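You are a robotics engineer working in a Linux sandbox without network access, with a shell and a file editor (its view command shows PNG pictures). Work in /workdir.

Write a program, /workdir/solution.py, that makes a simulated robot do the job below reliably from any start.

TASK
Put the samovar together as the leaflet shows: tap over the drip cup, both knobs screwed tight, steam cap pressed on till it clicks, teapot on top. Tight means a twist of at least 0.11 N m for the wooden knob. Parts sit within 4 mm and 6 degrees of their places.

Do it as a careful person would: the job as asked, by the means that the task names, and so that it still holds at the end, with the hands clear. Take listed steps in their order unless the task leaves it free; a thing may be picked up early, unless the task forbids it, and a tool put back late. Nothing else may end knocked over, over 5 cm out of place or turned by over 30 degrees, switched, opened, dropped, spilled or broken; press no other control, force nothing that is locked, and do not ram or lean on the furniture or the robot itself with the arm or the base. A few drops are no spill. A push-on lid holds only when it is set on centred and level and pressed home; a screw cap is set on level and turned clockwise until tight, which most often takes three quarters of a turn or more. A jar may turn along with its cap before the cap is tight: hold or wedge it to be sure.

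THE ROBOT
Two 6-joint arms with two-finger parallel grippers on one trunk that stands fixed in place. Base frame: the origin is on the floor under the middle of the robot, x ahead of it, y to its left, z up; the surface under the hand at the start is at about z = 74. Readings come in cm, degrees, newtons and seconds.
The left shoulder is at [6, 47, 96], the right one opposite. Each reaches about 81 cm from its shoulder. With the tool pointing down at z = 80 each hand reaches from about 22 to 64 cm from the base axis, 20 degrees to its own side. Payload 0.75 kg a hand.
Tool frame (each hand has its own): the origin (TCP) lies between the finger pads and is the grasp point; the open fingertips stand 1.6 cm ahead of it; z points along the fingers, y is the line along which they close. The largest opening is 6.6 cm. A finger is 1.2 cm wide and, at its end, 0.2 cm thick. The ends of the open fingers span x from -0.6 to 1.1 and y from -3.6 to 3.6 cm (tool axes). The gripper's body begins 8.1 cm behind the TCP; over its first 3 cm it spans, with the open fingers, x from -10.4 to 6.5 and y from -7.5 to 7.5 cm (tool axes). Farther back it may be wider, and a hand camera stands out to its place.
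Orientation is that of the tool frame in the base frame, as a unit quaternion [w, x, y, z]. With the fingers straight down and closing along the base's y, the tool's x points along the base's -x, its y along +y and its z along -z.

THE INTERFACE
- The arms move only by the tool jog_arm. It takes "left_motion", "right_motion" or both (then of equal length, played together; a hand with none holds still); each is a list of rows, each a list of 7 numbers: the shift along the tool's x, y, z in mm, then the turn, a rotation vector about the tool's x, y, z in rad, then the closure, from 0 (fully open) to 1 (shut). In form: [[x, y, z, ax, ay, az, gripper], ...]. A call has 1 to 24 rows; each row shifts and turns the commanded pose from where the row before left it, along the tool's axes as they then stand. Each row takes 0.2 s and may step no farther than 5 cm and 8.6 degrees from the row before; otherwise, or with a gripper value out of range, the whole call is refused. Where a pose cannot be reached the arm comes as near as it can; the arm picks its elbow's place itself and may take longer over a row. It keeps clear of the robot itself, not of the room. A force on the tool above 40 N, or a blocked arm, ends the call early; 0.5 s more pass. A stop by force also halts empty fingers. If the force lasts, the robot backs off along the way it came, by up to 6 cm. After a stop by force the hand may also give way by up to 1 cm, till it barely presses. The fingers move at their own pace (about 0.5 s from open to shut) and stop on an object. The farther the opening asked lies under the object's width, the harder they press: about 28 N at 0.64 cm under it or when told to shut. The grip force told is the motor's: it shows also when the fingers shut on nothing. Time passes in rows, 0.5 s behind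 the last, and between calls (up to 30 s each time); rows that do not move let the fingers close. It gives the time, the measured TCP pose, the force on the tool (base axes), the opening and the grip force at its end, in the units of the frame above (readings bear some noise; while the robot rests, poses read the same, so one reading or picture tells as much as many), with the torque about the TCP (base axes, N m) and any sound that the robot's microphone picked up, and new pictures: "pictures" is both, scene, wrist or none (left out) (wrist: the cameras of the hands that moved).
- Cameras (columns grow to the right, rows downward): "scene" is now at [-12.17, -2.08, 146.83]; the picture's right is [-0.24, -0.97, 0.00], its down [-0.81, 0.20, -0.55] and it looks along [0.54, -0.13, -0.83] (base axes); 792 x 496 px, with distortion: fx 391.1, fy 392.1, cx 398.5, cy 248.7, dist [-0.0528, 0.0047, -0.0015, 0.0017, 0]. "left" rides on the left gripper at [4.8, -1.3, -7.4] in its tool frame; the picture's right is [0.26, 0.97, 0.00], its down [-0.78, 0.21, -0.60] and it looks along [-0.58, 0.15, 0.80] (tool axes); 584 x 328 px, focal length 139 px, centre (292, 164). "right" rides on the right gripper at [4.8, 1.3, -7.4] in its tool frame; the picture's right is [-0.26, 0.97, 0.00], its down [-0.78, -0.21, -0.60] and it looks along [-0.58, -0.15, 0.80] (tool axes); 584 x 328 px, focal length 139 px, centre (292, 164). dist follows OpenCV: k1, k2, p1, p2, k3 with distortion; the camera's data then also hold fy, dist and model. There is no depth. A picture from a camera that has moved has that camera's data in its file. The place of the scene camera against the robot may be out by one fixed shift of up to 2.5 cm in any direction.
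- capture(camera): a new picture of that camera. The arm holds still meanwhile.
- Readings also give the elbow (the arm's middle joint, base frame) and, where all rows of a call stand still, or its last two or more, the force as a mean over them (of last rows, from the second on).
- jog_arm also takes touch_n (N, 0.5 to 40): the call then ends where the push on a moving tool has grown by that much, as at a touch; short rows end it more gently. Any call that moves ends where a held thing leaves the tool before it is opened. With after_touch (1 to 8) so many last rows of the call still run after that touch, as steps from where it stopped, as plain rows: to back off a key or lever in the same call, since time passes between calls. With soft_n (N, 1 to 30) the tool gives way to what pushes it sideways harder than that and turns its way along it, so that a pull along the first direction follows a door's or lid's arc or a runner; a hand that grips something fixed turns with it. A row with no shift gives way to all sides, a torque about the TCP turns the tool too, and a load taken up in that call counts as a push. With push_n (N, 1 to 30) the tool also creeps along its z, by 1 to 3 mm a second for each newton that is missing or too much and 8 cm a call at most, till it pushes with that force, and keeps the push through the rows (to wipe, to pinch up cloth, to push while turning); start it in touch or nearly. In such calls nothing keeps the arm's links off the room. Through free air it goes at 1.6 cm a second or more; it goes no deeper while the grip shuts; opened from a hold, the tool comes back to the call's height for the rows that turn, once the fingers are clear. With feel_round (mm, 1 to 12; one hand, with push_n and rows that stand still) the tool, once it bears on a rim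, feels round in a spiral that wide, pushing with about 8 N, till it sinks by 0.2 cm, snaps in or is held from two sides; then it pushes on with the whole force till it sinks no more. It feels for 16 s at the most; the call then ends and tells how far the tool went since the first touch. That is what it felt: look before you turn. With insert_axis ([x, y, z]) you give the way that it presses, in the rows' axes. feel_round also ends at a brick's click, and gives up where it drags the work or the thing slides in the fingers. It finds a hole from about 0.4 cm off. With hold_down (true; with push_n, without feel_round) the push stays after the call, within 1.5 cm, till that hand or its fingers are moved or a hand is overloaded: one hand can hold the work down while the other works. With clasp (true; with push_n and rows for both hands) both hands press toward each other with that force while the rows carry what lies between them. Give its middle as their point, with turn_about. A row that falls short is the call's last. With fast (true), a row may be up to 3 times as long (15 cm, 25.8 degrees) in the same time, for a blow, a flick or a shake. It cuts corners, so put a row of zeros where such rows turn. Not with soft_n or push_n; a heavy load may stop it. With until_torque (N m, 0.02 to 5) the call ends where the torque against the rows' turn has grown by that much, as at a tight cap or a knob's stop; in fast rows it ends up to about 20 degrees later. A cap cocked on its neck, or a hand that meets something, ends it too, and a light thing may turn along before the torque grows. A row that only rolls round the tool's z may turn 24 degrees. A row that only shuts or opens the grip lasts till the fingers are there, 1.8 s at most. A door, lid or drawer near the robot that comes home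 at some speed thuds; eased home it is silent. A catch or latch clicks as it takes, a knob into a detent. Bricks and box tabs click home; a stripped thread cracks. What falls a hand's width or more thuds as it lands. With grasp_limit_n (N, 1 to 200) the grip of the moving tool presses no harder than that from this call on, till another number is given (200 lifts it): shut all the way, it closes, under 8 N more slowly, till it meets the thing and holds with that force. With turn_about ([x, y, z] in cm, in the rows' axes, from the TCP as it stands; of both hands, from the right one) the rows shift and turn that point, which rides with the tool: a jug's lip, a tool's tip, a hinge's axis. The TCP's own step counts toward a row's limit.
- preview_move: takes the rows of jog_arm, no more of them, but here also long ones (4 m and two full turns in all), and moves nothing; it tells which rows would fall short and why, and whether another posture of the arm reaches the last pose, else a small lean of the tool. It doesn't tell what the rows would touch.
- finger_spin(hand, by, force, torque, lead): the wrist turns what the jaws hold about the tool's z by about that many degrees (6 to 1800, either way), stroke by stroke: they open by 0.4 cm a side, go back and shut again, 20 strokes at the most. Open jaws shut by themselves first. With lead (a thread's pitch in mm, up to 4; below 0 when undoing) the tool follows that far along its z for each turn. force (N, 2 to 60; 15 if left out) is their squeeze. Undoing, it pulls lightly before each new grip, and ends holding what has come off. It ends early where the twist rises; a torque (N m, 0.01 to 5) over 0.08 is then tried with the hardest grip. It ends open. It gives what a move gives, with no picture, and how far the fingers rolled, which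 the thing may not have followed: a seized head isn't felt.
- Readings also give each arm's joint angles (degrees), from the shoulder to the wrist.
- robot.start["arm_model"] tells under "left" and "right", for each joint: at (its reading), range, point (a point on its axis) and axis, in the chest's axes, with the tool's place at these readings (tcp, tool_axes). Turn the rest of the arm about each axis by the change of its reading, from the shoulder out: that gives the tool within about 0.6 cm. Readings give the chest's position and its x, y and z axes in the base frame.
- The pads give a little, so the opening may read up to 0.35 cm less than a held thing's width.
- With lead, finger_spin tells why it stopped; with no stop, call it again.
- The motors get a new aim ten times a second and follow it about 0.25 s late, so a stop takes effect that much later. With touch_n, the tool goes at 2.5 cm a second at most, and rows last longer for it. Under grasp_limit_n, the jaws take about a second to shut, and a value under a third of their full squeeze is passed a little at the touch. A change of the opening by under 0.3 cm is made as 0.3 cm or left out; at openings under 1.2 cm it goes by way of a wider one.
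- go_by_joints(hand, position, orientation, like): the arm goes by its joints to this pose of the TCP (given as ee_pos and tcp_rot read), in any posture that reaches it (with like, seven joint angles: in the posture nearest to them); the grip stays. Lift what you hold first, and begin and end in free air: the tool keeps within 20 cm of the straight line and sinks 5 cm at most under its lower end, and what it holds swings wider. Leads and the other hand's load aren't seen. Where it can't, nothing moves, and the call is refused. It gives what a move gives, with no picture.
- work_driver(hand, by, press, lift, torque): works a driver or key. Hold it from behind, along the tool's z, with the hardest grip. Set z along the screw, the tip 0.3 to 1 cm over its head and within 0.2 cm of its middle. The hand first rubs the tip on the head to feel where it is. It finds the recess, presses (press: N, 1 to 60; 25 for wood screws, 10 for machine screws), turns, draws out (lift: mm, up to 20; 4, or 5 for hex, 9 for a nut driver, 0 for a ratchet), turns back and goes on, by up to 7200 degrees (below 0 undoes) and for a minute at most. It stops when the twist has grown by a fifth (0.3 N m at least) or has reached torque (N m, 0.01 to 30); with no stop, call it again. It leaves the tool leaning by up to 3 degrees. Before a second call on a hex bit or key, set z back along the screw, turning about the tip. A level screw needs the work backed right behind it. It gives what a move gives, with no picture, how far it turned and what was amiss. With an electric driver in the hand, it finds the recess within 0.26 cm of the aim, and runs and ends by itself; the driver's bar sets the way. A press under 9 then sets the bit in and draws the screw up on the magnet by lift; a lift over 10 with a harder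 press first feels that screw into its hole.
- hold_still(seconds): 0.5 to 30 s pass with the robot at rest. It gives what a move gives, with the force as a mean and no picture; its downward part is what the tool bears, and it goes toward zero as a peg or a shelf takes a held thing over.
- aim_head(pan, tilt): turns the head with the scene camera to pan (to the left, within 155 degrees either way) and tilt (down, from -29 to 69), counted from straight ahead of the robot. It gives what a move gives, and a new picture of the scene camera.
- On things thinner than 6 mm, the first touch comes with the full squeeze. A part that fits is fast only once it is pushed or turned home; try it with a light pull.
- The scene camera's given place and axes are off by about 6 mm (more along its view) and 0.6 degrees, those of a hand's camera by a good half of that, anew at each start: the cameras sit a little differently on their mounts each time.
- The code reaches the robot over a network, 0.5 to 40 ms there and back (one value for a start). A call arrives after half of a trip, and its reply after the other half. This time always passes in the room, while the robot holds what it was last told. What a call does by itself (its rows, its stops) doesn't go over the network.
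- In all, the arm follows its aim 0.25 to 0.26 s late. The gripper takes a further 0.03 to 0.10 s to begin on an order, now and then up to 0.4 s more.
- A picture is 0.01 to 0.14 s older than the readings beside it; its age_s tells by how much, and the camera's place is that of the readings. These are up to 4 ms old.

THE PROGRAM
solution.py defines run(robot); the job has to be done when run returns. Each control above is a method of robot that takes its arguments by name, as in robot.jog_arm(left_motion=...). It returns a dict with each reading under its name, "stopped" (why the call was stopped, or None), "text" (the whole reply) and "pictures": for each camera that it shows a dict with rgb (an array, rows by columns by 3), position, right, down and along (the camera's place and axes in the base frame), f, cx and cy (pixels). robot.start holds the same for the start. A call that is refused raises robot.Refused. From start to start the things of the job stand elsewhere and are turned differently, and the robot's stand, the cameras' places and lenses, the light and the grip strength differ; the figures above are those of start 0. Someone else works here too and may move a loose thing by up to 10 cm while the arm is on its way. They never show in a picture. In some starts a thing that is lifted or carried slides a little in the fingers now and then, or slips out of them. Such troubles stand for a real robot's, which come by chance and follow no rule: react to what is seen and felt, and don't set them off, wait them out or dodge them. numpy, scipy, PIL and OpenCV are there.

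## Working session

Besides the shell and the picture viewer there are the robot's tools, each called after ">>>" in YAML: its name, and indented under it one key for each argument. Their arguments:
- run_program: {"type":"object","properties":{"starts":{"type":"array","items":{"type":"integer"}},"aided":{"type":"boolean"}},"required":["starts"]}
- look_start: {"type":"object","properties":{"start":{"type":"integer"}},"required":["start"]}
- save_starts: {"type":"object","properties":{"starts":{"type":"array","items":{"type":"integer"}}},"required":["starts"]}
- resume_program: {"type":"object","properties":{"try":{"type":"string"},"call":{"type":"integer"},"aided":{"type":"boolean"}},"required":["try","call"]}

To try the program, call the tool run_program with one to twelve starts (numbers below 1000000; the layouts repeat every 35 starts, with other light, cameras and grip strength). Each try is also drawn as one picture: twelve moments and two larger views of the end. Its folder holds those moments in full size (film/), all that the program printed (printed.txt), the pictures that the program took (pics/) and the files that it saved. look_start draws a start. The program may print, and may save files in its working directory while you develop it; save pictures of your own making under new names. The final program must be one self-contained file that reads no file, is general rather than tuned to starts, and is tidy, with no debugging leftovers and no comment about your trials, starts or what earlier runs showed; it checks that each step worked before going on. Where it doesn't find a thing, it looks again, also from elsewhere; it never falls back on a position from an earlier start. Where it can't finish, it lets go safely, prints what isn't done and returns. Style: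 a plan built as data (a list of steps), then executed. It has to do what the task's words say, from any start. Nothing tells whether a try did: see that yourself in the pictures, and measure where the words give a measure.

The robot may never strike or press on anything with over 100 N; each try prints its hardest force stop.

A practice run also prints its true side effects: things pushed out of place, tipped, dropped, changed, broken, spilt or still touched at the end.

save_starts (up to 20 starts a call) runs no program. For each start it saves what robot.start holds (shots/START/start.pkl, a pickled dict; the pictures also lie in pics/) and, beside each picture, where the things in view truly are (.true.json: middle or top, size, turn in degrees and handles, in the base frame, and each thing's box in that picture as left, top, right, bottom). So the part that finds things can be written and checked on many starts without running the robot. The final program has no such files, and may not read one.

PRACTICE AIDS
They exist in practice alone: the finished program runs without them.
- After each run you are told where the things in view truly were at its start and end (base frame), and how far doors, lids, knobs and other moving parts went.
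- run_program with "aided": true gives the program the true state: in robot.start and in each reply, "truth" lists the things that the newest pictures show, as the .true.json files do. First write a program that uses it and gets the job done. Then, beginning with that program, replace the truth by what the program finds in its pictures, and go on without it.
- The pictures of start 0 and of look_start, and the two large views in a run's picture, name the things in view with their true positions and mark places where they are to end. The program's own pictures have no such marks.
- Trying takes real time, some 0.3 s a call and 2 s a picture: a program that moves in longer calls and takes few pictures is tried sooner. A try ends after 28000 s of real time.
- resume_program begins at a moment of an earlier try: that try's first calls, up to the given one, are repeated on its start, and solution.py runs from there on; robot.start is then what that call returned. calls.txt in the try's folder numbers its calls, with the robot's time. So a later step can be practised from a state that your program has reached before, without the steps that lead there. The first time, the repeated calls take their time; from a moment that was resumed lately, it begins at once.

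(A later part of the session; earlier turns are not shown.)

View /workdir/runs/004_start10/film.png

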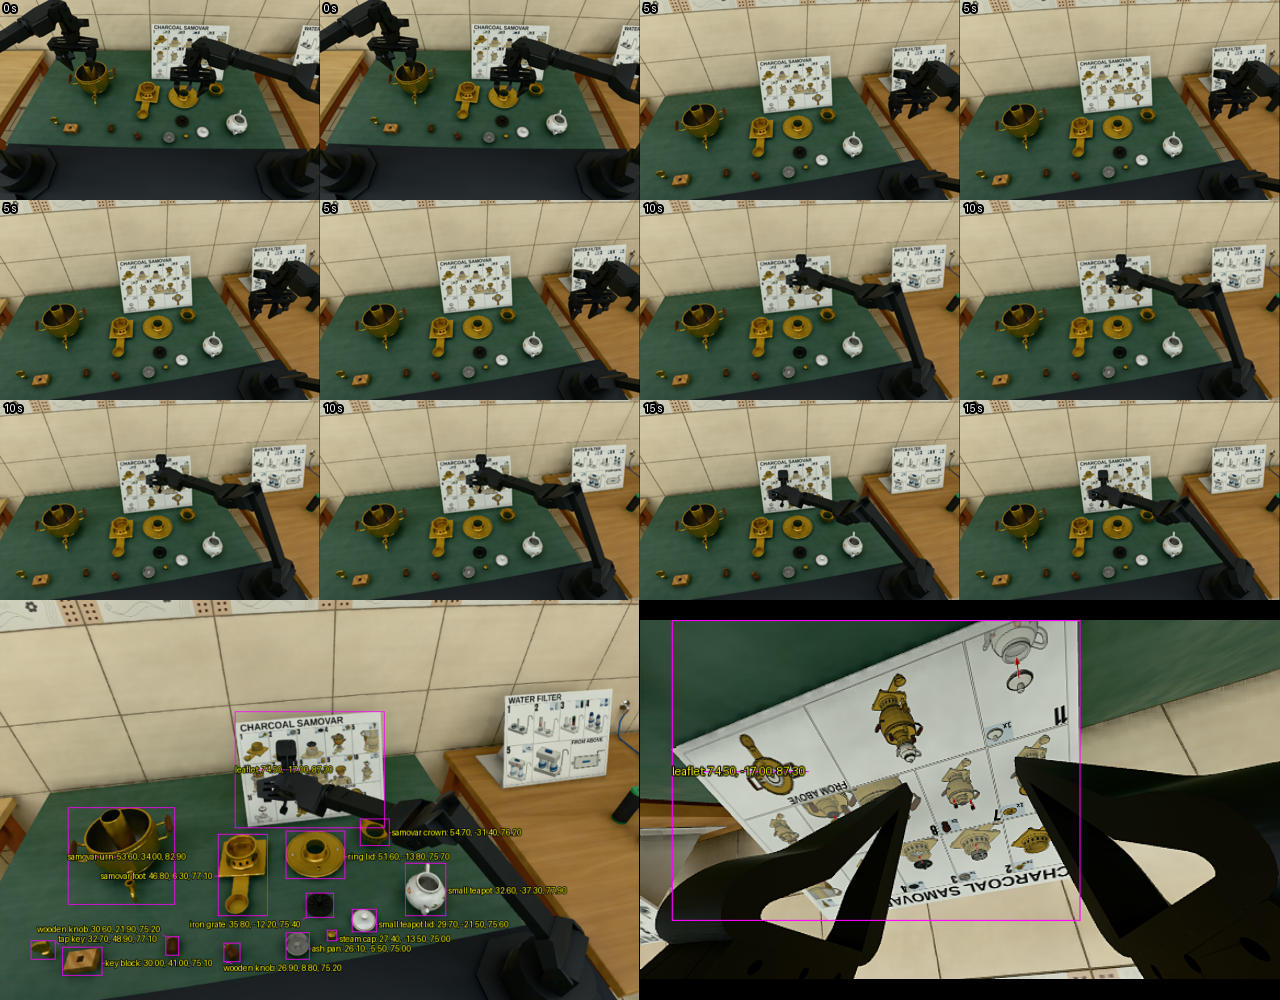

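```bash
cd /workdir; python3 -c "
import cv2,numpy as np
d='runs/004_start10/pics/'
ims=[cv2.resize(cv2.imread(d+f'{n:03d}_right.png')[::-1,::-1],None,fx=1.6,fy=1.6,interpolation=cv2.INTER_CUBIC) for n in (5,6,8,9,10,11)]
cv2.imwrite('v.png',np.vstack([np.hstack(ims[i:i+2]) for i in (0,2,4)]))
"
```

```text
(no output)
```

View /workdir/v.png

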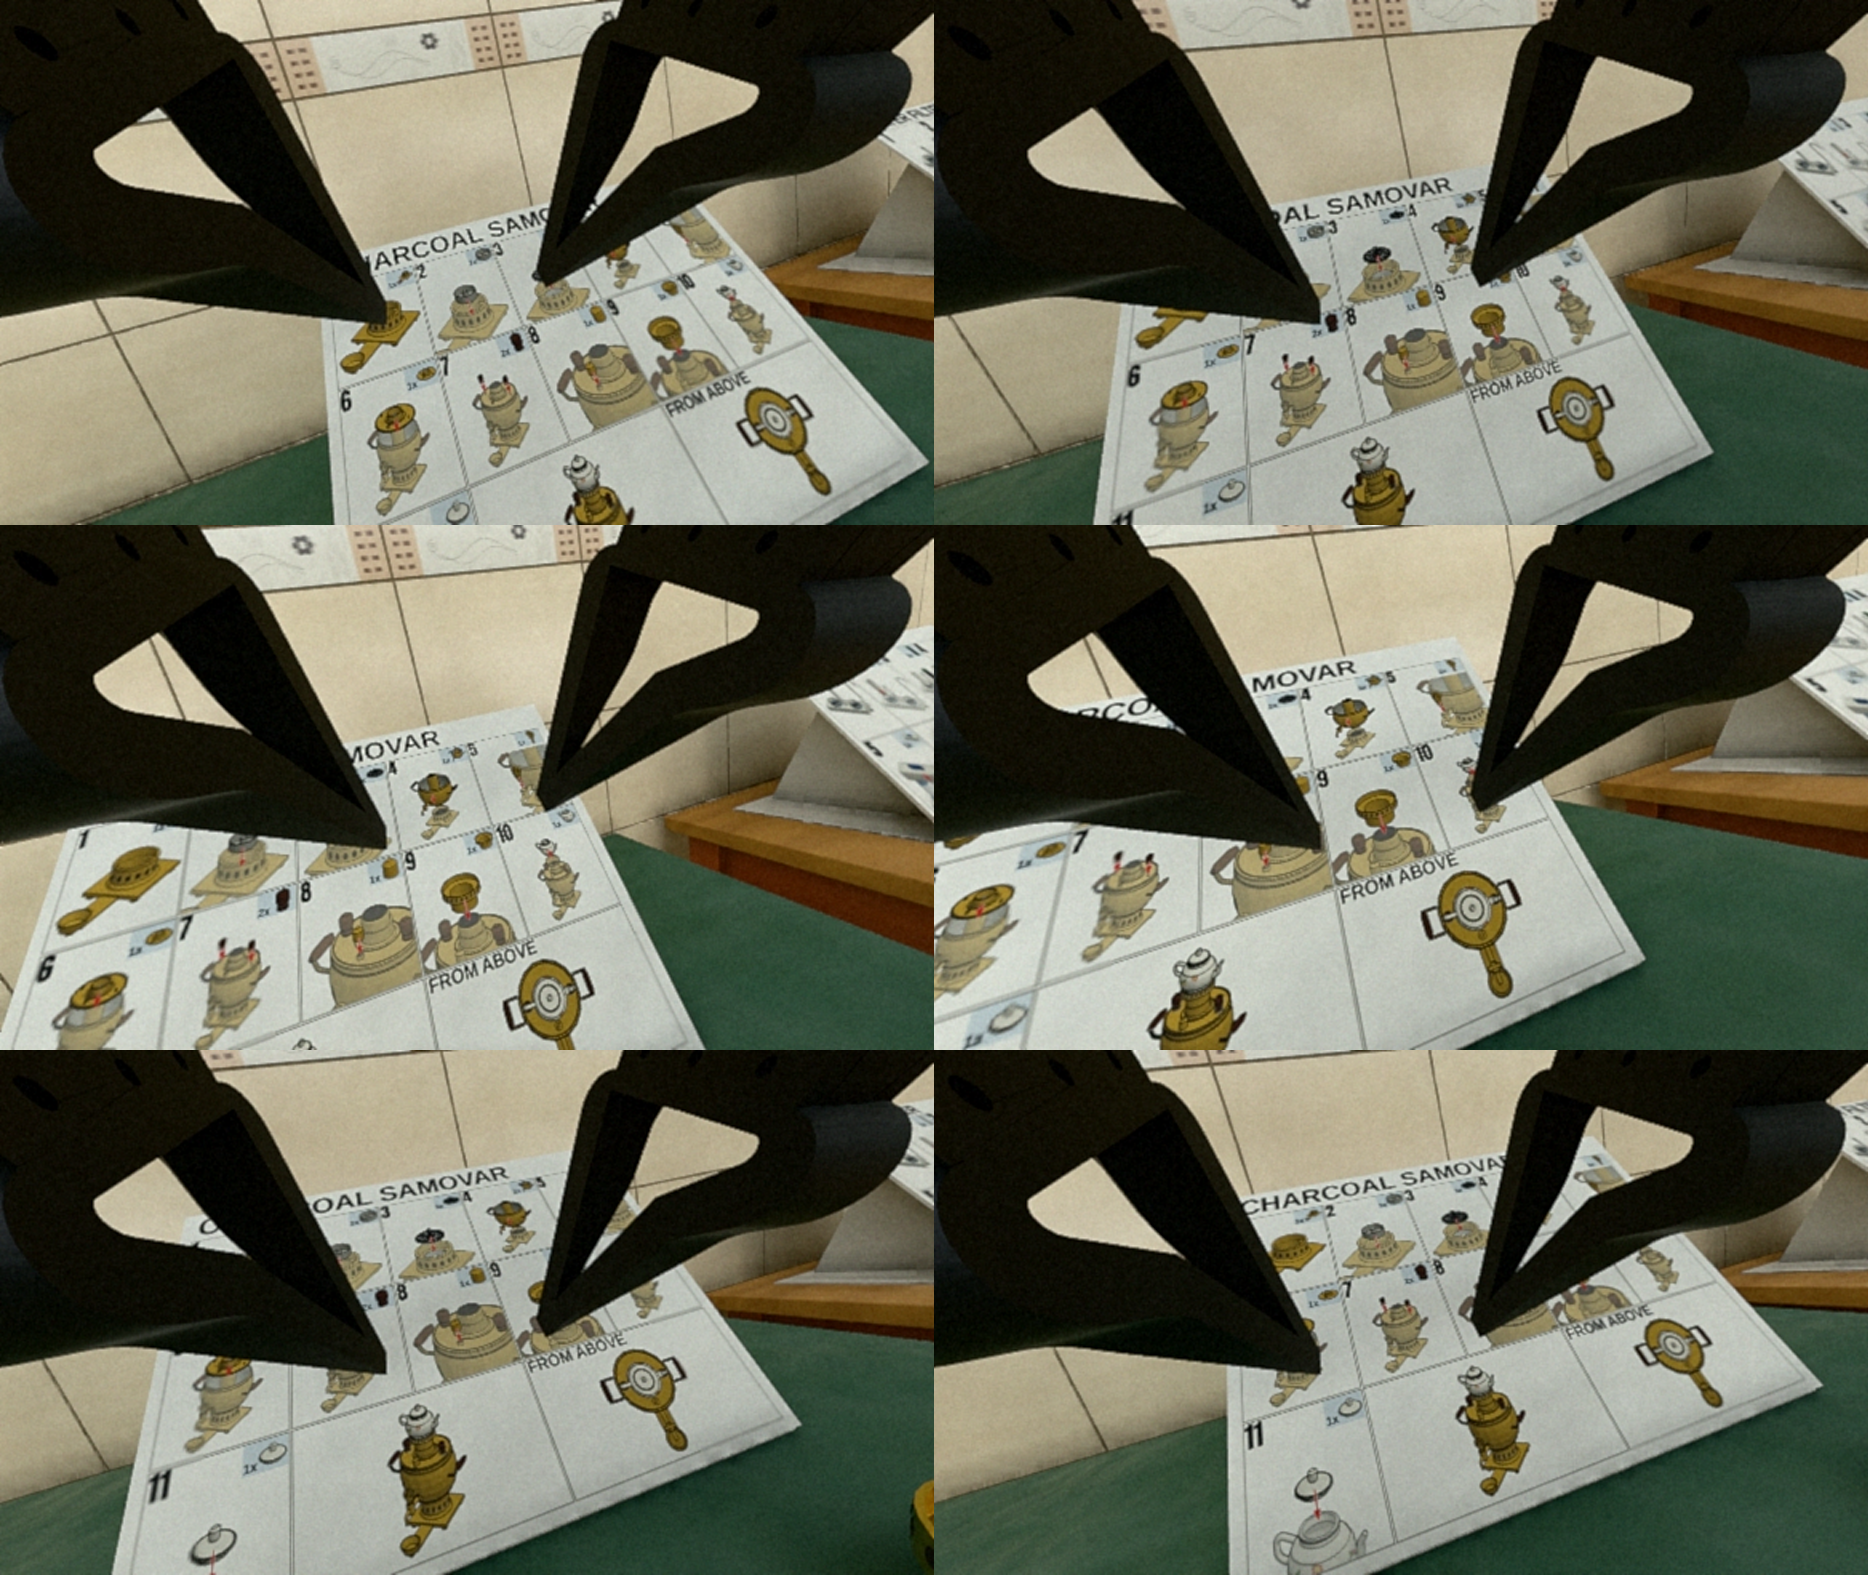

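```bash
cd /workdir; cat > k0.py <<'E'
import pickle,numpy as np
from scipy.spatial.transform import Rotation as Rot
np.set_printoptions(precision=3,suppress=True,linewidth=150)
for s in (0,5):
  st=pickle.load(open(f'shots/{s}/start.pkl','rb'))
  for h in ('left','right'):
    m=st['arm_model'][h]
    P=np.array(m['point']);A=np.array(m['axis']);q=np.radians(m['at']);t=np.array(m['tcp']);T=np.array(m['tool_axes']).T
    for i in range(7):
        if i==2: continue
        R=Rot.from_rotvec(-q[i]*A[i]/np.linalg.norm(A[i])).as_matrix();c=P[i].copy()
        for j in range(i+1,7): P[j]=c+R@(P[j]-c);A[j]=R@A[j]
        t=c+R@(t-c);T=R@T
    print(h);print(np.hstack([P,A]));print(t);print(T)
for s in range(35):
  st=pickle.load(open(f'shots/{s}/start.pkl','rb'))
  p=st['pictures']
  print(s,st['left_ee_pos'],st['right_ee_pos'],st['chest position'],st['head pan, tilt'],p['scene']['position'],p['scene']['f'],p['left']['f'],p['right']['f'],'dist' in p['left'],p['left']['rgb'].shape,p['scene']['rgb'].shape)
E
python3 k0.py
```

```text
left
[[ 6.    47.    -4.81   0.     0.    -1.   ]
 [ 6.    47.     0.    -0.     1.     0.   ]
 [ 6.    47.     0.     0.     0.     0.   ]
 [11.958 47.001 30.003 -0.     1.    -0.   ]
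 [11.955 46.999 50.002 -0.     0.    -1.   ]
 [11.963 47.    59.996 -0.     1.     0.   ]
 [11.965 46.997 70.468 -0.     0.    -1.   ]]
[11.958 46.99  79.969]
[[ 1.     0.001 -0.001]
 [-0.001  1.    -0.   ]
 [ 0.001  0.     1.   ]]
right
[[  6.    -47.     -4.8     0.      0.      1.   ]
 [  6.    -47.      0.     -0.      1.      0.   ]
 [  6.    -47.      0.      0.      0.      0.   ]
 [ 11.952 -47.     30.     -0.      1.     -0.   ]
 [ 11.953 -46.998  50.006   0.      0.      1.   ]
 [ 11.953 -47.     60.005   0.      1.     -0.   ]
 [ 11.957 -47.003  70.486   0.      0.      1.   ]]
[ 11.947 -47.001  79.978]
[[ 1.    -0.001 -0.001]
 [ 0.001  1.     0.   ]
 [ 0.001  0.     1.   ]]
left
[[ 6.    47.    -4.8    0.     0.    -1.   ]
 [ 6.    47.     0.     0.     1.     0.   ]
 [ 6.    47.     0.     0.     0.     0.   ]
 [11.956 46.997 30.005  0.     1.    -0.   ]
 [11.956 47.002 50.002  0.    -0.    -1.   ]
 [11.961 47.001 59.997  0.     1.     0.   ]
 [11.953 46.999 70.468  0.    -0.    -1.   ]]
[11.95  47.002 79.969]
[[ 1.     0.001 -0.001]
 [-0.001  1.     0.   ]
 [ 0.001  0.     1.   ]]
right
[[  6.    -47.     -4.81    0.      0.      1.   ]
 [  6.    -47.     -0.     -0.      1.      0.   ]
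 [  6.    -47.     -0.      0.      0.      0.   ]
 [ 11.959 -47.002  30.     -0.      1.     -0.   ]
 [ 11.962 -47.     50.001   0.      0.      1.   ]
 [ 11.958 -46.998  60.002   0.      1.      0.   ]
 [ 11.961 -46.996  70.474   0.      0.      1.   ]]
[ 11.959 -46.998  79.976]
[[ 1.    -0.001 -0.001]
 [ 0.001  1.     0.   ]
 [ 0.001 -0.     1.   ]]
0 [27.5, 8.74, 106.51] [31.31, -16.29, 108.48] [0.0, 0.0, 96.01] [-13.7, 56.4] [-12.17  -2.08 146.83] 391.1 139.1 139.1 False (328, 584, 3) (496, 792, 3)
1 [36.21, 20.64, 104.5] [33.03, -12.16, 104.22] [0.01, 0.01, 96.0] [-4.7, 44.2] [-10.33  -0.85 148.88] 379.9 139.1 139.1 False (328, 584, 3) (496, 792, 3)
2 [33.74, 10.16, 102.68] [33.68, -24.68, 105.54] [-0.0, -0.01, 96.01] [-18.8, 54.1] [-12.08  -2.93 147.17] 345.7 139.1 139.1 False (328, 584, 3) (496, 792, 3)
3 [26.29, 12.04, 107.18] [32.02, -14.69, 103.6] [-0.01, -0.0, 96.01] [5.2, 51.7] [-11.28   0.86 147.57] 343.5 139.1 139.1 False (328, 584, 3) (496, 792, 3)
4 [42.94, 31.92, 100.27] [34.59, -6.04, 96.53] [0.0, 0.01, 96.01] [3.2, 54.0] [-11.58   0.52 147.19] 348.2 139.1 139.1 False (328, 584, 3) (496, 792, 3)
5 [37.12, 19.02, 101.68] [37.54, -17.97, 99.56] [0.01, 0.01, 95.98] [-1.5, 49.4] [-10.94  -0.25 147.95] 427.5 139.1 139.1 False (328, 584, 3) (496, 792, 3)
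6 [27.41, 9.06, 105.52] [31.44, -15.95, 104.07] [-0.01, -0.01, 96.01] [-2.8, 46.0] [-10.53  -0.49 148.54] 411.7 139.1 139.1 False (328, 584, 3) (496, 792, 3)
7 [32.62, 13.55, 105.94] [38.91, -14.9, 96.57] [0.01, 0.01, 95.99] [-3.1, 51.2] [-11.2   -0.5  147.64] 390.6 139.1 139.1 False (328, 584, 3) (496, 792, 3)
8 [31.52, 16.06, 106.23] [27.72, -7.9, 106.47] [-0.0, 0.01, 96.01] [-0.2, 53.0] [-11.43  -0.03 147.35] 427.6 139.1 139.1 False (328, 584, 3) (496, 792, 3)
9 [45.92, 35.72, 102.57] [33.79, -9.85, 102.64] [0.01, -0.02, 96.01] [3.6, 58.5] [-12.27   0.53 146.5 ] 436.7 139.1 139.1 False (328, 584, 3) (496, 792, 3)
10 [35.92, 26.0, 108.28] [32.89, -12.6, 99.24] [0.01, -0.0, 96.0] [1.1, 51.4] [-11.21   0.18 147.62] 439.6 139.1 139.1 False (328, 584, 3) (496, 792, 3)
11 [38.47, 16.05, 96.59] [30.46, -17.95, 108.31] [-0.02, 0.01, 95.99] [-4.4, 54.6] [-11.69  -0.7  147.1 ] 399.7 139.1 139.1 False (328, 584, 3) (496, 792, 3)
12 [32.76, 13.13, 104.49] [38.22, -16.46, 96.57] [-0.01, 0.01, 95.99] [1.5, 49.5] [-10.96   0.27 147.93] 350.7 139.1 139.1 False (328, 584, 3) (496, 792, 3)
13 [32.88, 12.64, 100.51] [31.21, -16.42, 105.38] [-0.01, -0.01, 96.0] [4.9, 45.5] [-10.48   0.88 148.64] 430.3 139.1 139.1 False (328, 584, 3) (496, 792, 3)
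14 [39.37, 24.99, 105.49] [39.45, -13.26, 96.54] [-0.0, 0.02, 96.01] [7.0, 54.3] [-11.68   1.12 147.15] 430.8 139.1 139.1 False (328, 584, 3) (496, 792, 3)
15 [34.43, 7.46, 99.19] [39.29, -26.09, 99.65] [0.0, 0.02, 95.99] [-2.3, 56.4] [-11.94  -0.36 146.82] 399.1 139.1 139.1 False (328, 584, 3) (496, 792, 3)
16 [38.87, 23.16, 103.25] [33.89, -9.38, 100.73] [-0.0, 0.01, 96.0] [4.1, 52.8] [-11.43   0.66 147.38] 402.2 139.1 139.1 False (328, 584, 3) (496, 792, 3)
17 [32.82, 12.95, 102.56] [33.58, -10.85, 104.44] [-0.01, -0.02, 96.0] [3.6, 41.3] [ -9.99   0.68 149.4 ] 377.0 139.1 139.1 False (328, 584, 3) (496, 792, 3)
18 [31.5, 16.04, 108.02] [33.64, -10.4, 103.66] [-0.0, 0.02, 96.0] [-8.1, 60.2] [-12.61  -1.16 146.26] 443.5 139.1 139.1 False (328, 584, 3) (496, 792, 3)
19 [31.6, 15.93, 109.26] [32.26, -14.23, 101.72] [0.02, 0.01, 95.99] [18.9, 62.1] [-13.25   2.55 146.  ] 338.6 139.1 139.1 False (328, 584, 3) (496, 792, 3)
20 [34.37, 7.48, 96.45] [31.58, -15.75, 105.13] [-0.01, -0.02, 96.0] [-7.1, 53.3] [-11.54  -1.13 147.31] 424.7 139.1 139.1 False (328, 584, 3) (496, 792, 3)
21 [34.25, 23.96, 108.78] [35.18, -1.42, 99.24] [-0.0, 0.02, 96.02] [10.1, 50.7] [-11.25   1.69 147.74] 435.0 139.1 139.1 False (328, 584, 3) (496, 792, 3)
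22 [32.11, 14.72, 104.36] [33.64, -10.58, 103.32] [0.01, -0.02, 95.99] [0.9, 56.0] [-11.86   0.14 146.89] 342.3 139.1 139.1 False (328, 584, 3) (496, 792, 3)
23 [27.54, 8.71, 106.18] [35.5, -21.91, 104.21] [-0.01, -0.0, 96.02] [-4.9, 59.8] [-12.49  -0.7  146.32] 405.5 139.1 139.1 False (328, 584, 3) (496, 792, 3)
24 [45.21, 33.34, 99.14] [34.85, -5.29, 101.88] [0.02, 0.01, 96.0] [-1.2, 46.8] [-10.61  -0.21 148.4 ] 384.8 139.1 139.1 False (328, 584, 3) (496, 792, 3)
25 [36.41, 20.38, 99.59] [26.86, -10.52, 107.01] [0.02, 0.0, 95.99] [5.4, 53.0] [-11.48   0.87 147.34] 373.8 139.1 139.1 False (328, 584, 3) (496, 792, 3)
26 [39.7, 31.1, 107.14] [28.78, -1.72, 104.8] [0.01, -0.0, 95.99] [-3.2, 59.5] [-12.43  -0.46 146.35] 364.2 139.1 139.1 False (328, 584, 3) (496, 792, 3)
27 [34.4, 33.65, 105.44] [34.97, -3.19, 96.41] [0.01, 0.01, 96.0] [6.2, 43.8] [-10.32   1.12 148.93] 432.2 139.1 139.1 False (328, 584, 3) (496, 792, 3)
28 [38.97, 14.7, 96.62] [32.21, -14.5, 105.1] [-0.01, 0.0, 96.0] [-2.7, 58.5] [-12.27  -0.4  146.5 ] 340.5 139.1 139.1 False (328, 584, 3) (496, 792, 3)
29 [32.74, 13.18, 102.62] [31.94, -15.08, 104.38] [-0.02, -0.01, 96.0] [0.6, 54.0] [-11.57   0.09 147.2 ] 370.7 139.1 139.1 False (328, 584, 3) (496, 792, 3)
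30 [32.18, 14.41, 102.8] [32.68, -13.16, 98.64] [0.01, -0.01, 95.99] [-6.9, 45.8] [-10.56  -1.23 148.58] 424.8 139.1 139.1 False (328, 584, 3) (496, 792, 3)
31 [40.33, 30.24, 102.77] [35.07, -2.92, 96.51] [-0.01, 0.0, 95.98] [11.4, 46.0] [-10.71   2.01 148.55] 439.9 139.1 139.1 False (328, 584, 3) (496, 792, 3)
32 [33.98, 9.31, 103.64] [33.93, -24.36, 106.73] [-0.01, -0.01, 95.99] [-5.5, 49.6] [-11.01  -0.93 147.92] 443.7 139.1 139.1 False (328, 584, 3) (496, 792, 3)
33 [30.94, 17.14, 107.74] [33.41, -11.19, 102.72] [-0.0, -0.01, 96.01] [-10.1, 55.4] [-11.92  -1.56 146.97] 388.0 139.1 139.1 False (328, 584, 3) (496, 792, 3)
34 [38.85, 26.18, 101.3] [32.67, -13.23, 102.8] [0.01, 0.01, 96.0] [1.0, 59.3] [-12.37   0.14 146.39] 408.8 139.1 139.1 False (328, 584, 3) (496, 792, 3)
```

```bash
mkdir -p /workdir/dev; cd /workdir/dev; cat > base0.py <<'E'
import numpy as np, pickle
from scipy.spatial.transform import Rotation as Rot
np.set_printoptions(precision=2,suppress=True,linewidth=160)
def qR(q): return Rot.from_quat([q[1],q[2],q[3],q[0]]).as_matrix()
def Rq(R):
    q=Rot.from_matrix(R).as_quat(); return [q[3],q[0],q[1],q[2]]
def Rx(a): return Rot.from_euler('x',a,degrees=True).as_matrix()
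def Ry(a): return Rot.from_euler('y',a,degrees=True).as_matrix()
def Rz(a): return Rot.from_euler('z',a,degrees=True).as_matrix()
DOWN=np.diag([-1.,1,-1])
SH={'left':np.array([6,47,96.]),'right':np.array([6,-47,96.])}
LO=np.array([-175,-104,2,-175,-105,-175.]);HI=np.array([175,70,178,175,126,175.])
def qread(r,h):
    q=np.delete(np.array(r[h+'_joint angles'],float),2)
    if h=='left': q[[0,3,5]]*=-1
    return q
def fk(h,q):
    R=Rz(q[0])@Ry(q[1]);e=SH[h]+R@[5.955,0,30];R=R@Ry(q[2]);w=e+R@[0,0,30];R=R@Rz(q[3])@Ry(q[4])@Rz(q[5])
    return w+R@[0,0,19.97],R
def ik(h,p,R,flip=False):
    w=p-R[:,2]*19.97-SH[h];a=np.hypot(5.955,30);d=np.linalg.norm(w)
    c=(d*d-a*a-900)/(60*a)
    if abs(c)>1: return None
    el=np.arccos(c);off=np.arctan2(5.955,30)
    q1=np.degrees(np.arctan2(w[1],w[0]))
    q2=np.degrees(np.arctan2(np.hypot(w[0],w[1]),w[2])-np.arctan2(30*np.sin(el),a+30*np.cos(el))-off)
    q3=np.degrees(el+off)
    M=(Rz(q1)@Ry(q2+q3)).T@R
    s=-1 if flip else 1
    q5=s*np.degrees(np.arccos(np.clip(M[2,2],-1,1)))
    q4=np.degrees(np.arctan2(s*M[1,2],s*M[0,2]));q6=np.degrees(np.arctan2(s*M[2,1],-s*M[2,0]))
    q=np.array([q1,q2,q3,q4,q5,q6])
    return q if (q>=LO).all() and (q<=HI).all() else None
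def tool(az,tilt,roll=0):
    "tool leaning by tilt from straight down toward azimuth az"
    return Rz(az)@Ry(-tilt)@DOWN@Rz(roll)
class Bot:
    def __init__(s,robot):
        s.r=robot;s.last=st=robot.start
        s.cmd={h:(np.array(st[h+'_ee_pos']),qR(st[h+'_tcp_rot'])) for h in SH}
        s.g={h:0. for h in SH};s.log=[]
    def pose(s,h): return np.array(s.last[h+'_ee_pos']),qR(s.last[h+'_tcp_rot'])
    def rec(s,r,tag):
        s.last=r;s.log.append((tag,r,dict(s.cmd)))
    def save(s,name='log.pkl'): pickle.dump(s.log,open(name,'wb'))
    def go(s,h,p,R=None,g=None,tag='',step=4,still=0,**kw):
        p0,R0=s.cmd[h]; p=np.array(p,float)
        if R is None: R=R0
        if g is not None: s.g[h]=g
        rv=Rot.from_matrix(R0.T@R).as_rotvec()
        n=int(max(np.linalg.norm(p-p0)/step,np.degrees(np.linalg.norm(rv))/8))+1
        rows=[];Rc=R0
        for i in range(n):
            rows.append(list(Rc.T@(p-p0)/n*10)+list(rv/n)+[s.g[h]]); Rc=Rc@Rot.from_rotvec(rv/n).as_matrix()
        rows+=[[0]*6+[s.g[h]]]*still
        while len(rows)>24:
            s.r.jog_arm(**{h+'_motion':rows[:20]});rows=rows[20:]
        r=s.r.jog_arm(**{h+'_motion':rows},**kw); s.cmd[h]=(p,R);s.rec(r,tag)
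        pm,Rm=s.pose(h)
        print(len(s.log),tag,h,p,'err',pm-p,np.degrees(Rot.from_matrix(Rm@R.T).as_rotvec()),'F',r[h+'_contact_force'],'w',r[h+'_width'],r['stopped'] or '')
        return r
    def truth(s,name,k=0):
        return [t for t in s.tr if t['name']==name][k]
E
cat > e1.py <<'E'
def run(robot):
    b=Bot(robot)
    print(robot.start['truth'].keys() if isinstance(robot.start['truth'],dict) else type(robot.start['truth']))
    tr=robot.start['truth']
    b.tr=tr['things'] if isinstance(tr,dict) else tr
    b.go('left',[25,47,105],DOWN);b.go('right',[25,-47,105],DOWN)
    b.rec(robot.aim_head(pan=0,tilt=48),'scene')
    def view(h,name,k,dz,views,dist):
        c=np.array(b.truth(name,k)['centre'])+[0,0,dz]
        az0=np.degrees(np.arctan2(*(c-SH[h])[1::-1]))
        for daz,tilt in views:
            R=tool(az0+daz,tilt)
            p=c-R@[2.5,0,dist]
            q=ik(h,p,R)
            if q is None: print('no ik',name,daz,tilt);continue
            pc=b.cmd[h][0]
            if np.linalg.norm(pc-p)>8:
                b.go(h,[pc[0],pc[1],max(pc[2],100 if h=='left' else 92)]);b.go(h,[p[0],p[1],max(p[2],100 if h=='left' else 92)],R)
            b.go(h,p,R,tag=f'{name}{k}_{daz}_{tilt}',pictures='wrist',still=2)
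    V=[(0,0),(0,30),(0,55)]
    for n in ['ash pan','steam cap','small teapot lid','iron grate']: view('right',n,0,1,V,4)
    view('right','small teapot',0,3,V,6)
    view('right','samovar crown',0,2,V,5)
    view('right','ring lid',0,1,V,7)
    b.go('right',[35,-30,105]);b.go('right',[25,-47,105],DOWN)
    view('left','tap key',0,1,V,5)
    view('left','key block',0,1,V[:2],4)
    view('left','wooden knob',0,0,V,4)
    view('left','wooden knob',1,0,V,4)
    view('left','samovar foot',0,2,V,8)
    view('left','samovar urn',0,8,V[:2],6)
    b.save()
E
cat base0.py e1.py > ../solution.py
```

```text
(no output)
```

>>> run_program:
  starts: [10]
  aided: true

```text
start 10: the program ran to its end; ended at 78 s after 49 calls; force stops 0; side effects: none; picture: runs/005_start10/film.png
truly, at the start (base frame, cm): samovar foot middle [46.8, 6.3, 77.1], turned -96.0 degrees; ash pan middle [26.1, -5.5, 75.0], turned 49.0 degrees; iron grate middle [35.8, -12.2, 75.4], turned 115.0 degrees; samovar urn middle [53.6, 34.0, 82.9], turned -76.0 degrees; ring lid middle [51.6, -13.8, 75.7], turned -91.0 degrees; samovar crown middle [54.7, -31.4, 76.2], turned 55.0 degrees; small teapot middle [32.6, -37.3, 77.9], turned 156.0 degrees; small teapot lid middle [29.7, -21.5, 75.6], turned -82.0 degrees; tap key middle [32.7, 48.9, 77.1], turned -77.0 degrees; wooden knob middle [30.6, 21.9, 75.2], turned -174.0 degrees; wooden knob middle [26.9, 8.8, 75.2], turned -147.0 degrees; steam cap middle [27.4, -13.5, 75.0], turned 129.0 degrees; key block middle [30.0, 41.0, 75.1], turned -90.0 degrees; leaflet middle [74.5, -17.0, 87.3], turned -91.0 degrees
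truly, at the end (base frame, cm): samovar foot middle [46.8, 6.3, 77.1], turned -96.0 degrees; ash pan middle [26.1, -5.5, 75.0], turned 49.0 degrees; iron grate middle [35.8, -12.2, 75.4], turned 115.0 degrees; samovar urn middle [53.6, 34.0, 82.9], turned -76.0 degrees; ring lid middle [51.6, -13.8, 75.7], turned -91.0 degrees; samovar crown middle [54.7, -31.4, 76.2], turned 55.0 degrees; small teapot middle [32.6, -37.3, 77.9], turned 156.0 degrees; small teapot lid middle [29.7, -21.5, 75.6], turned -82.0 degrees; tap key middle [32.7, 48.9, 77.1], turned -77.0 degrees; wooden knob middle [30.6, 21.9, 75.2], turned -174.0 degrees; wooden knob middle [26.9, 8.8, 75.2], turned -147.0 degrees; steam cap middle [27.4, -13.5, 75.0], turned 129.0 degrees; key block middle [30.0, 41.0, 75.1], turned -90.0 degrees
.6 
28  right [ 25. -47. 105.] err [-0.09 -0.03 -0.31] [ 1.26 -1.03 -0.34] F [2.4, 0.4, 1.0] w 6.6 
29  left [ 25.  47. 105.] err [ 0.13 -0.13 -0.06] [-0.34 -0.23 -0.11] F [1.9, 0.1, 1.1] w 6.6 
30  left [ 35.19  49.08 100.  ] err [-0.28 -0.34 -0.31] [-0.59  0.44 -0.52] F [-1.2, -0.4, -1.2] w 6.6 
31 tap key0_0_0 left [35.19 49.08 83.1 ] err [ 0.04 -0.1   0.11] [-0.55 -0.71  0.06] F [0.2, 0.2, 1.3] w 6.6 
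32 tap key0_0_30 left [32.37 48.88 83.68] err [ 0.02 -0.18 -0.24] [-0.61  0.18  0.39] F [2.1, 0.2, -0.5] w 6.6 
no ik tap key 0 55
33  left [ 32.37  48.88 100.  ] err [-0.35 -0.14 -0.92] [-0.64  0.4   0.04] F [0.0, -0.6, -1.1] w 6.6 
34  left [ 32.43  40.39 100.  ] err [-0.39  0.17 -0.28] [-0.16 -0.33  0.48] F [-2.8, -0.3, -1.2] w 6.6 
35 key block0_0_0 left [32.43 40.39 80.1 ] err [ 0.74 -0.31  0.24] [-0.55 -0.74  0.26] F [-0.1, 0.5, 1.0] w 6.6 
no ik key block 0 30
36  left [ 32.43  40.39 100.  ] err [-0.3  -0.03 -0.84] [-0.27  0.61  0.26] F [-0.4, -0.5, -1.4] w 6.6 
37  left [ 32.35  20.11 100.  ] err [-0.25  0.13 -0.31] [ 0.12 -0.3   0.4 ] F [-0.5, 1.6, -0.4] w 6.6 
38 wooden knob0_0_0 left [32.35 20.11 79.2 ] err [ 0.19 -0.22  0.53] [-0.21 -0.78  0.4 ] F [0.2, 0.2, 1.5] w 6.6 
no ik wooden knob 0 30
no ik wooden knob 0 55
39  left [ 32.35  20.11 100.  ] err [-0.06  0.2  -1.12] [1.26 0.34 0.4 ] F [0.1, 0.1, -0.9] w 6.6 
40  left [ 28.1    6.61 100.  ] err [-0.11  0.29 -0.34] [ 0.43 -0.39  0.39] F [-1.4, 2.0, 0.0] w 6.6 
41 wooden knob1_0_0 left [28.1   6.61 79.2 ] err [ 0.36 -0.19 -0.05] [-0.1  -0.61  0.49] F [0.6, 0.4, 1.1] w 6.6 
42 wooden knob1_0_30 left [26.98  8.66 79.91] err [ 0.2   0.14 -0.98] [ 1.29 -0.13  0.01] F [1.0, -2.7, -2.2] w 6.6 
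no ik wooden knob 0 55
no ik samovar foot 0 0
43  left [ 26.98   8.66 100.  ] err [ 0.06  0.22 -1.74] [1.5  0.07 0.21] F [-1.2, -0.4, -1.6] w 6.6 
44  left [ 45.5   7.6 100. ] err [-0.22  0.39 -0.61] [ 0.16 -0.15  0.09] F [-2.6, 2.2, -0.4] w 6.6 
45 samovar foot0_0_30 left [45.5   7.6  87.28] err [ 0.43 -0.04  0.31] [-0.18 -0.68  0.03] F [-0.1, -0.5, 1.4] w 6.6 
no ik samovar foot 0 55
46  left [ 45.5   7.6 100. ] err [ 0.15  0.14 -2.  ] [1.24 0.93 0.11] F [0.6, 0.6, -1.0] w 6.6 
47  left [ 56.01  33.34 100.  ] err [-0.01  0.23 -0.21] [-0.21  0.14  0.34] F [-4.1, 1.2, -1.2] w 6.6 
48 samovar urn0_0_0 left [56.01 33.34 96.9 ] err [ 0.12 -0.05 -0.05] [-0.23  0.03  0.21] F [0.9, -0.6, 1.3] w 6.6 
49 samovar urn0_0_30 left [52.79 34.22 97.35] err [ 0.09 -0.09 -0.92] [-0.04  1.37  0.1 ] F [2.9, -1.7, -0.3] w 6.6
```

```bash
cd /workdir; cat > dev/mont.py <<'E'
import pickle,sys,cv2,numpy as np
def montage(ims,cols,out='/workdir/v.png'):
    h=max(i.shape[0] for i in ims);w=max(i.shape[1] for i in ims)
    ims=[np.pad(i,((0,h-i.shape[0]),(0,w-i.shape[1]),(0,0))) for i in ims]
    while len(ims)%cols: ims.append(np.zeros_like(ims[0]))
    cv2.imwrite(out,np.vstack([np.hstack(ims[i:i+cols]) for i in range(0,len(ims),cols)])[:,:,::-1])
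def recam(pic,c,half,n=400,gain=1.0):
    "virtual pinhole view aimed at c, +-half cm wide, z up"
    o=np.array(pic['position']);Rc=np.array([pic['right'],pic['down'],pic['along']])
    z=c-o;d=np.linalg.norm(z);z=z/d
    up=np.array([0,0,1.])-0.3*Rc[1]*-1
    x=np.cross(z,up);x/=np.linalg.norm(x);y=np.cross(z,x)
    u=np.linspace(-half,half,n);U,V=np.meshgrid(u,u)
    P=(z*d+U[...,None]*x+V[...,None]*y)@Rc.T
    mx=(pic['f']*P[...,0]/P[...,2]+pic['cx']).astype(np.float32);my=(pic['f']*P[...,1]/P[...,2]+pic['cy']).astype(np.float32)
    im=cv2.remap(pic['rgb'],mx,my,cv2.INTER_CUBIC)
    return np.clip(255*(im/255.)**(1/gain),0,255).astype(np.uint8)
E
cat > dev/m1.py <<'E'
from mont import *
log=pickle.load(open(sys.argv[1]+'/log.pkl','rb'))
ims=[]
for tag,r,cmd in log:
    if not any(tag.startswith(k) for k in sys.argv[3:]): continue
    name=tag.split('_')[0]
    for h,p in r['pictures'].items():
        tr=r['truth'];tr=tr['things'] if isinstance(tr,dict) else tr
        ts=[t for t in tr if t['name']==name[:-1]]
        t=min(ts,key=lambda t:np.linalg.norm(np.array(t['centre'])-p['position']))
        im=recam(p,np.array(t['centre']),max(t['size'])*0.62+0.7,gain=1.3);cv2.putText(im,tag,(2,14),0,.5,(255,255,0));ims.append(im)
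montage(ims,int(sys.argv[2]))
E
cd dev; grep "no ik" ../runs/005_start10/printed.txt; python3 m1.py ../runs/005_start10 4 ash steam "small teapot" iron "samovar crown" ring
```

```text
no ik ash pan 0 55
no ik steam cap 0 55
no ik small teapot lid 0 30
no ik small teapot lid 0 55
no ik iron grate 0 55
no ik small teapot 0 55
no ik samovar crown 0 55
no ik ring lid 0 55
no ik tap key 0 55
no ik key block 0 30
no ik wooden knob 0 30
no ik wooden knob 0 55
no ik wooden knob 0 55
no ik samovar foot 0 0
no ik samovar foot 0 55
```

View /workdir/v.png

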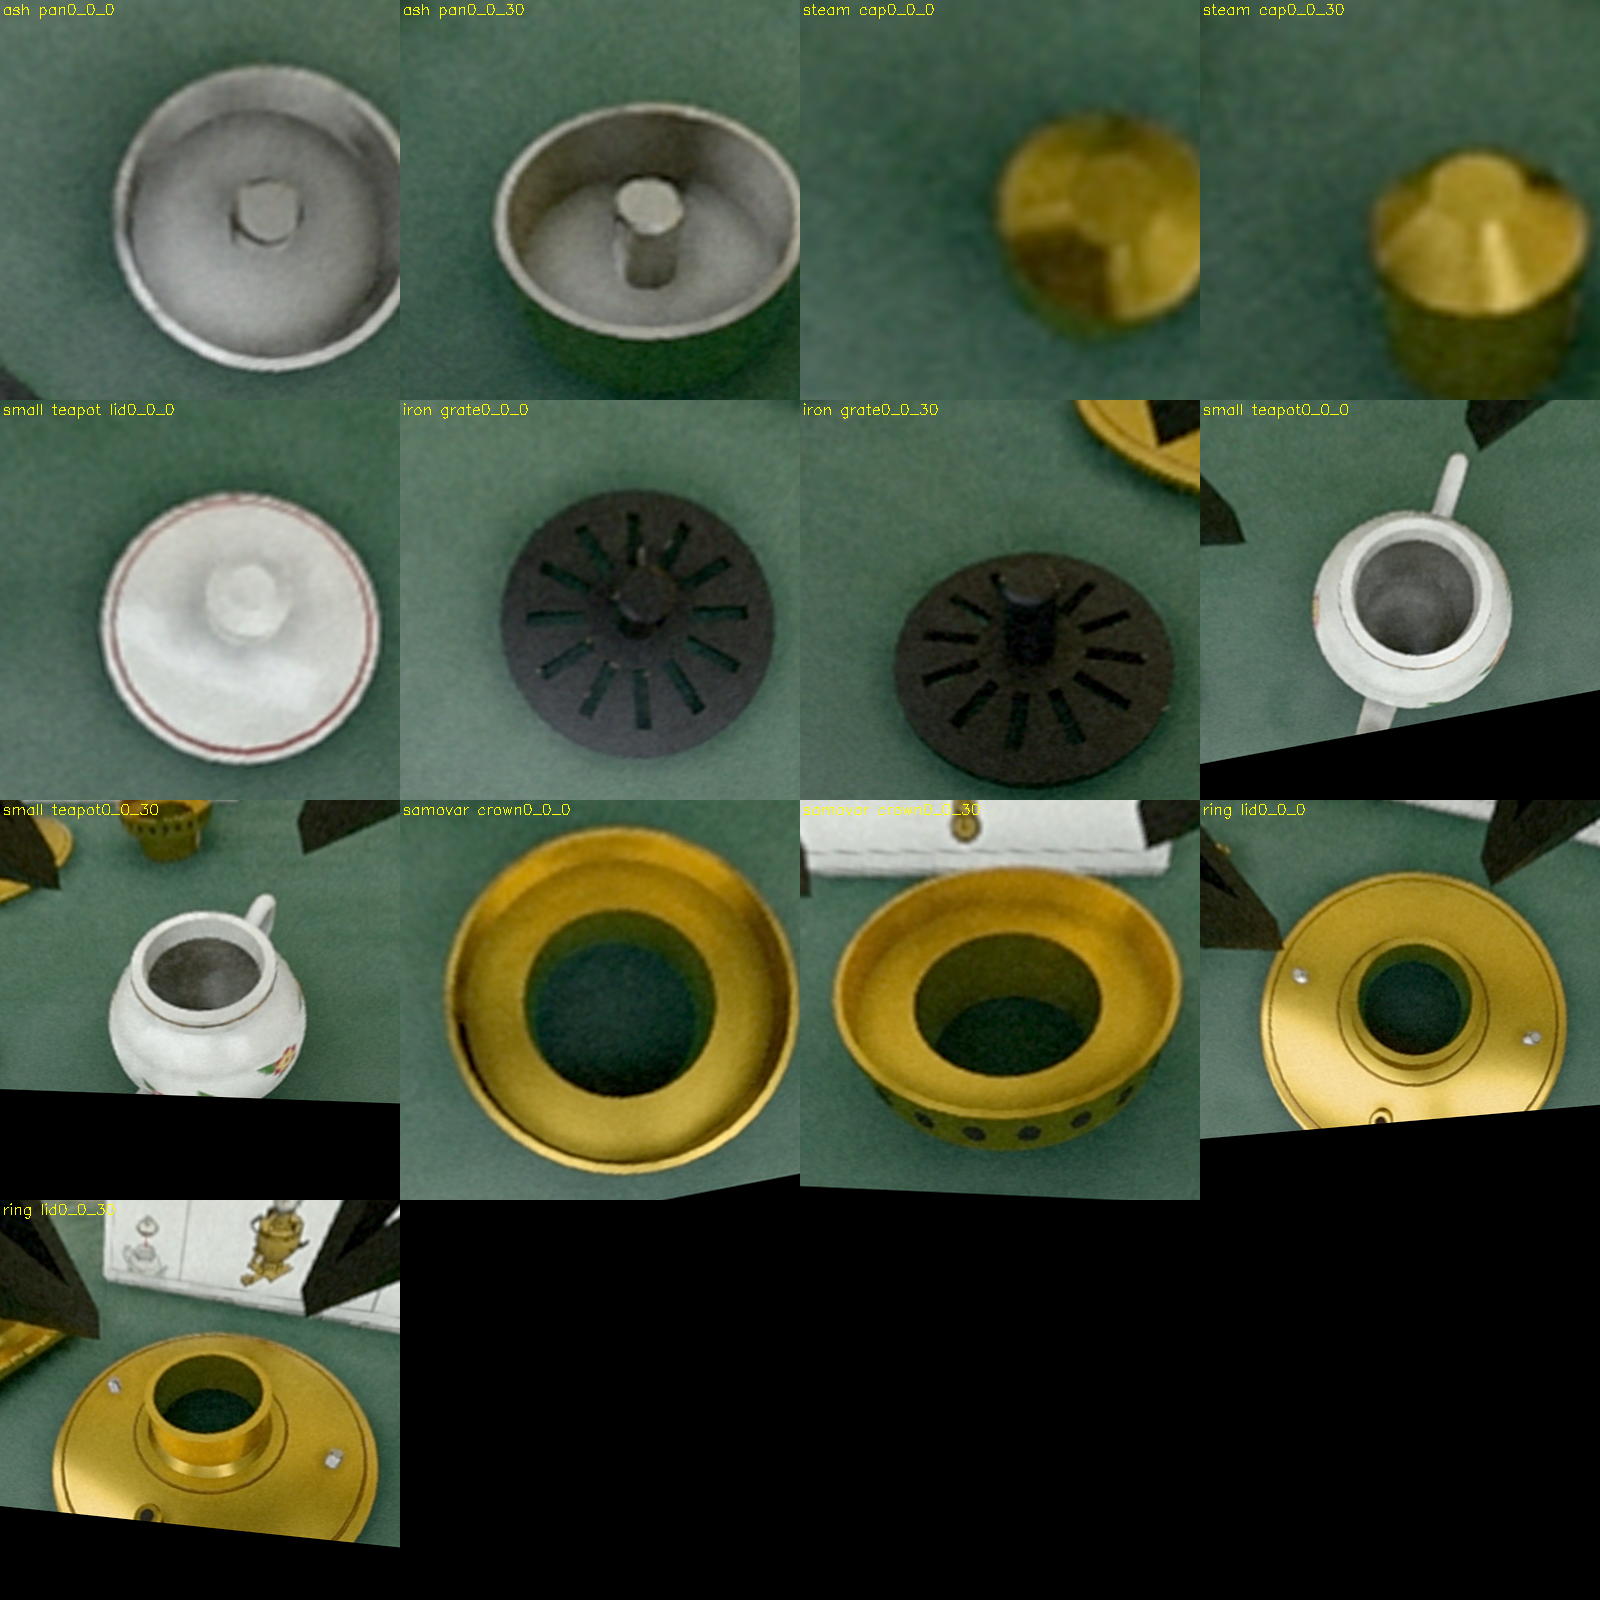

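```bash
cd /workdir/dev; python3 m1.py ../runs/005_start10 4 tap key wooden "samovar foot" "samovar urn"
```

```text
(no output)
```

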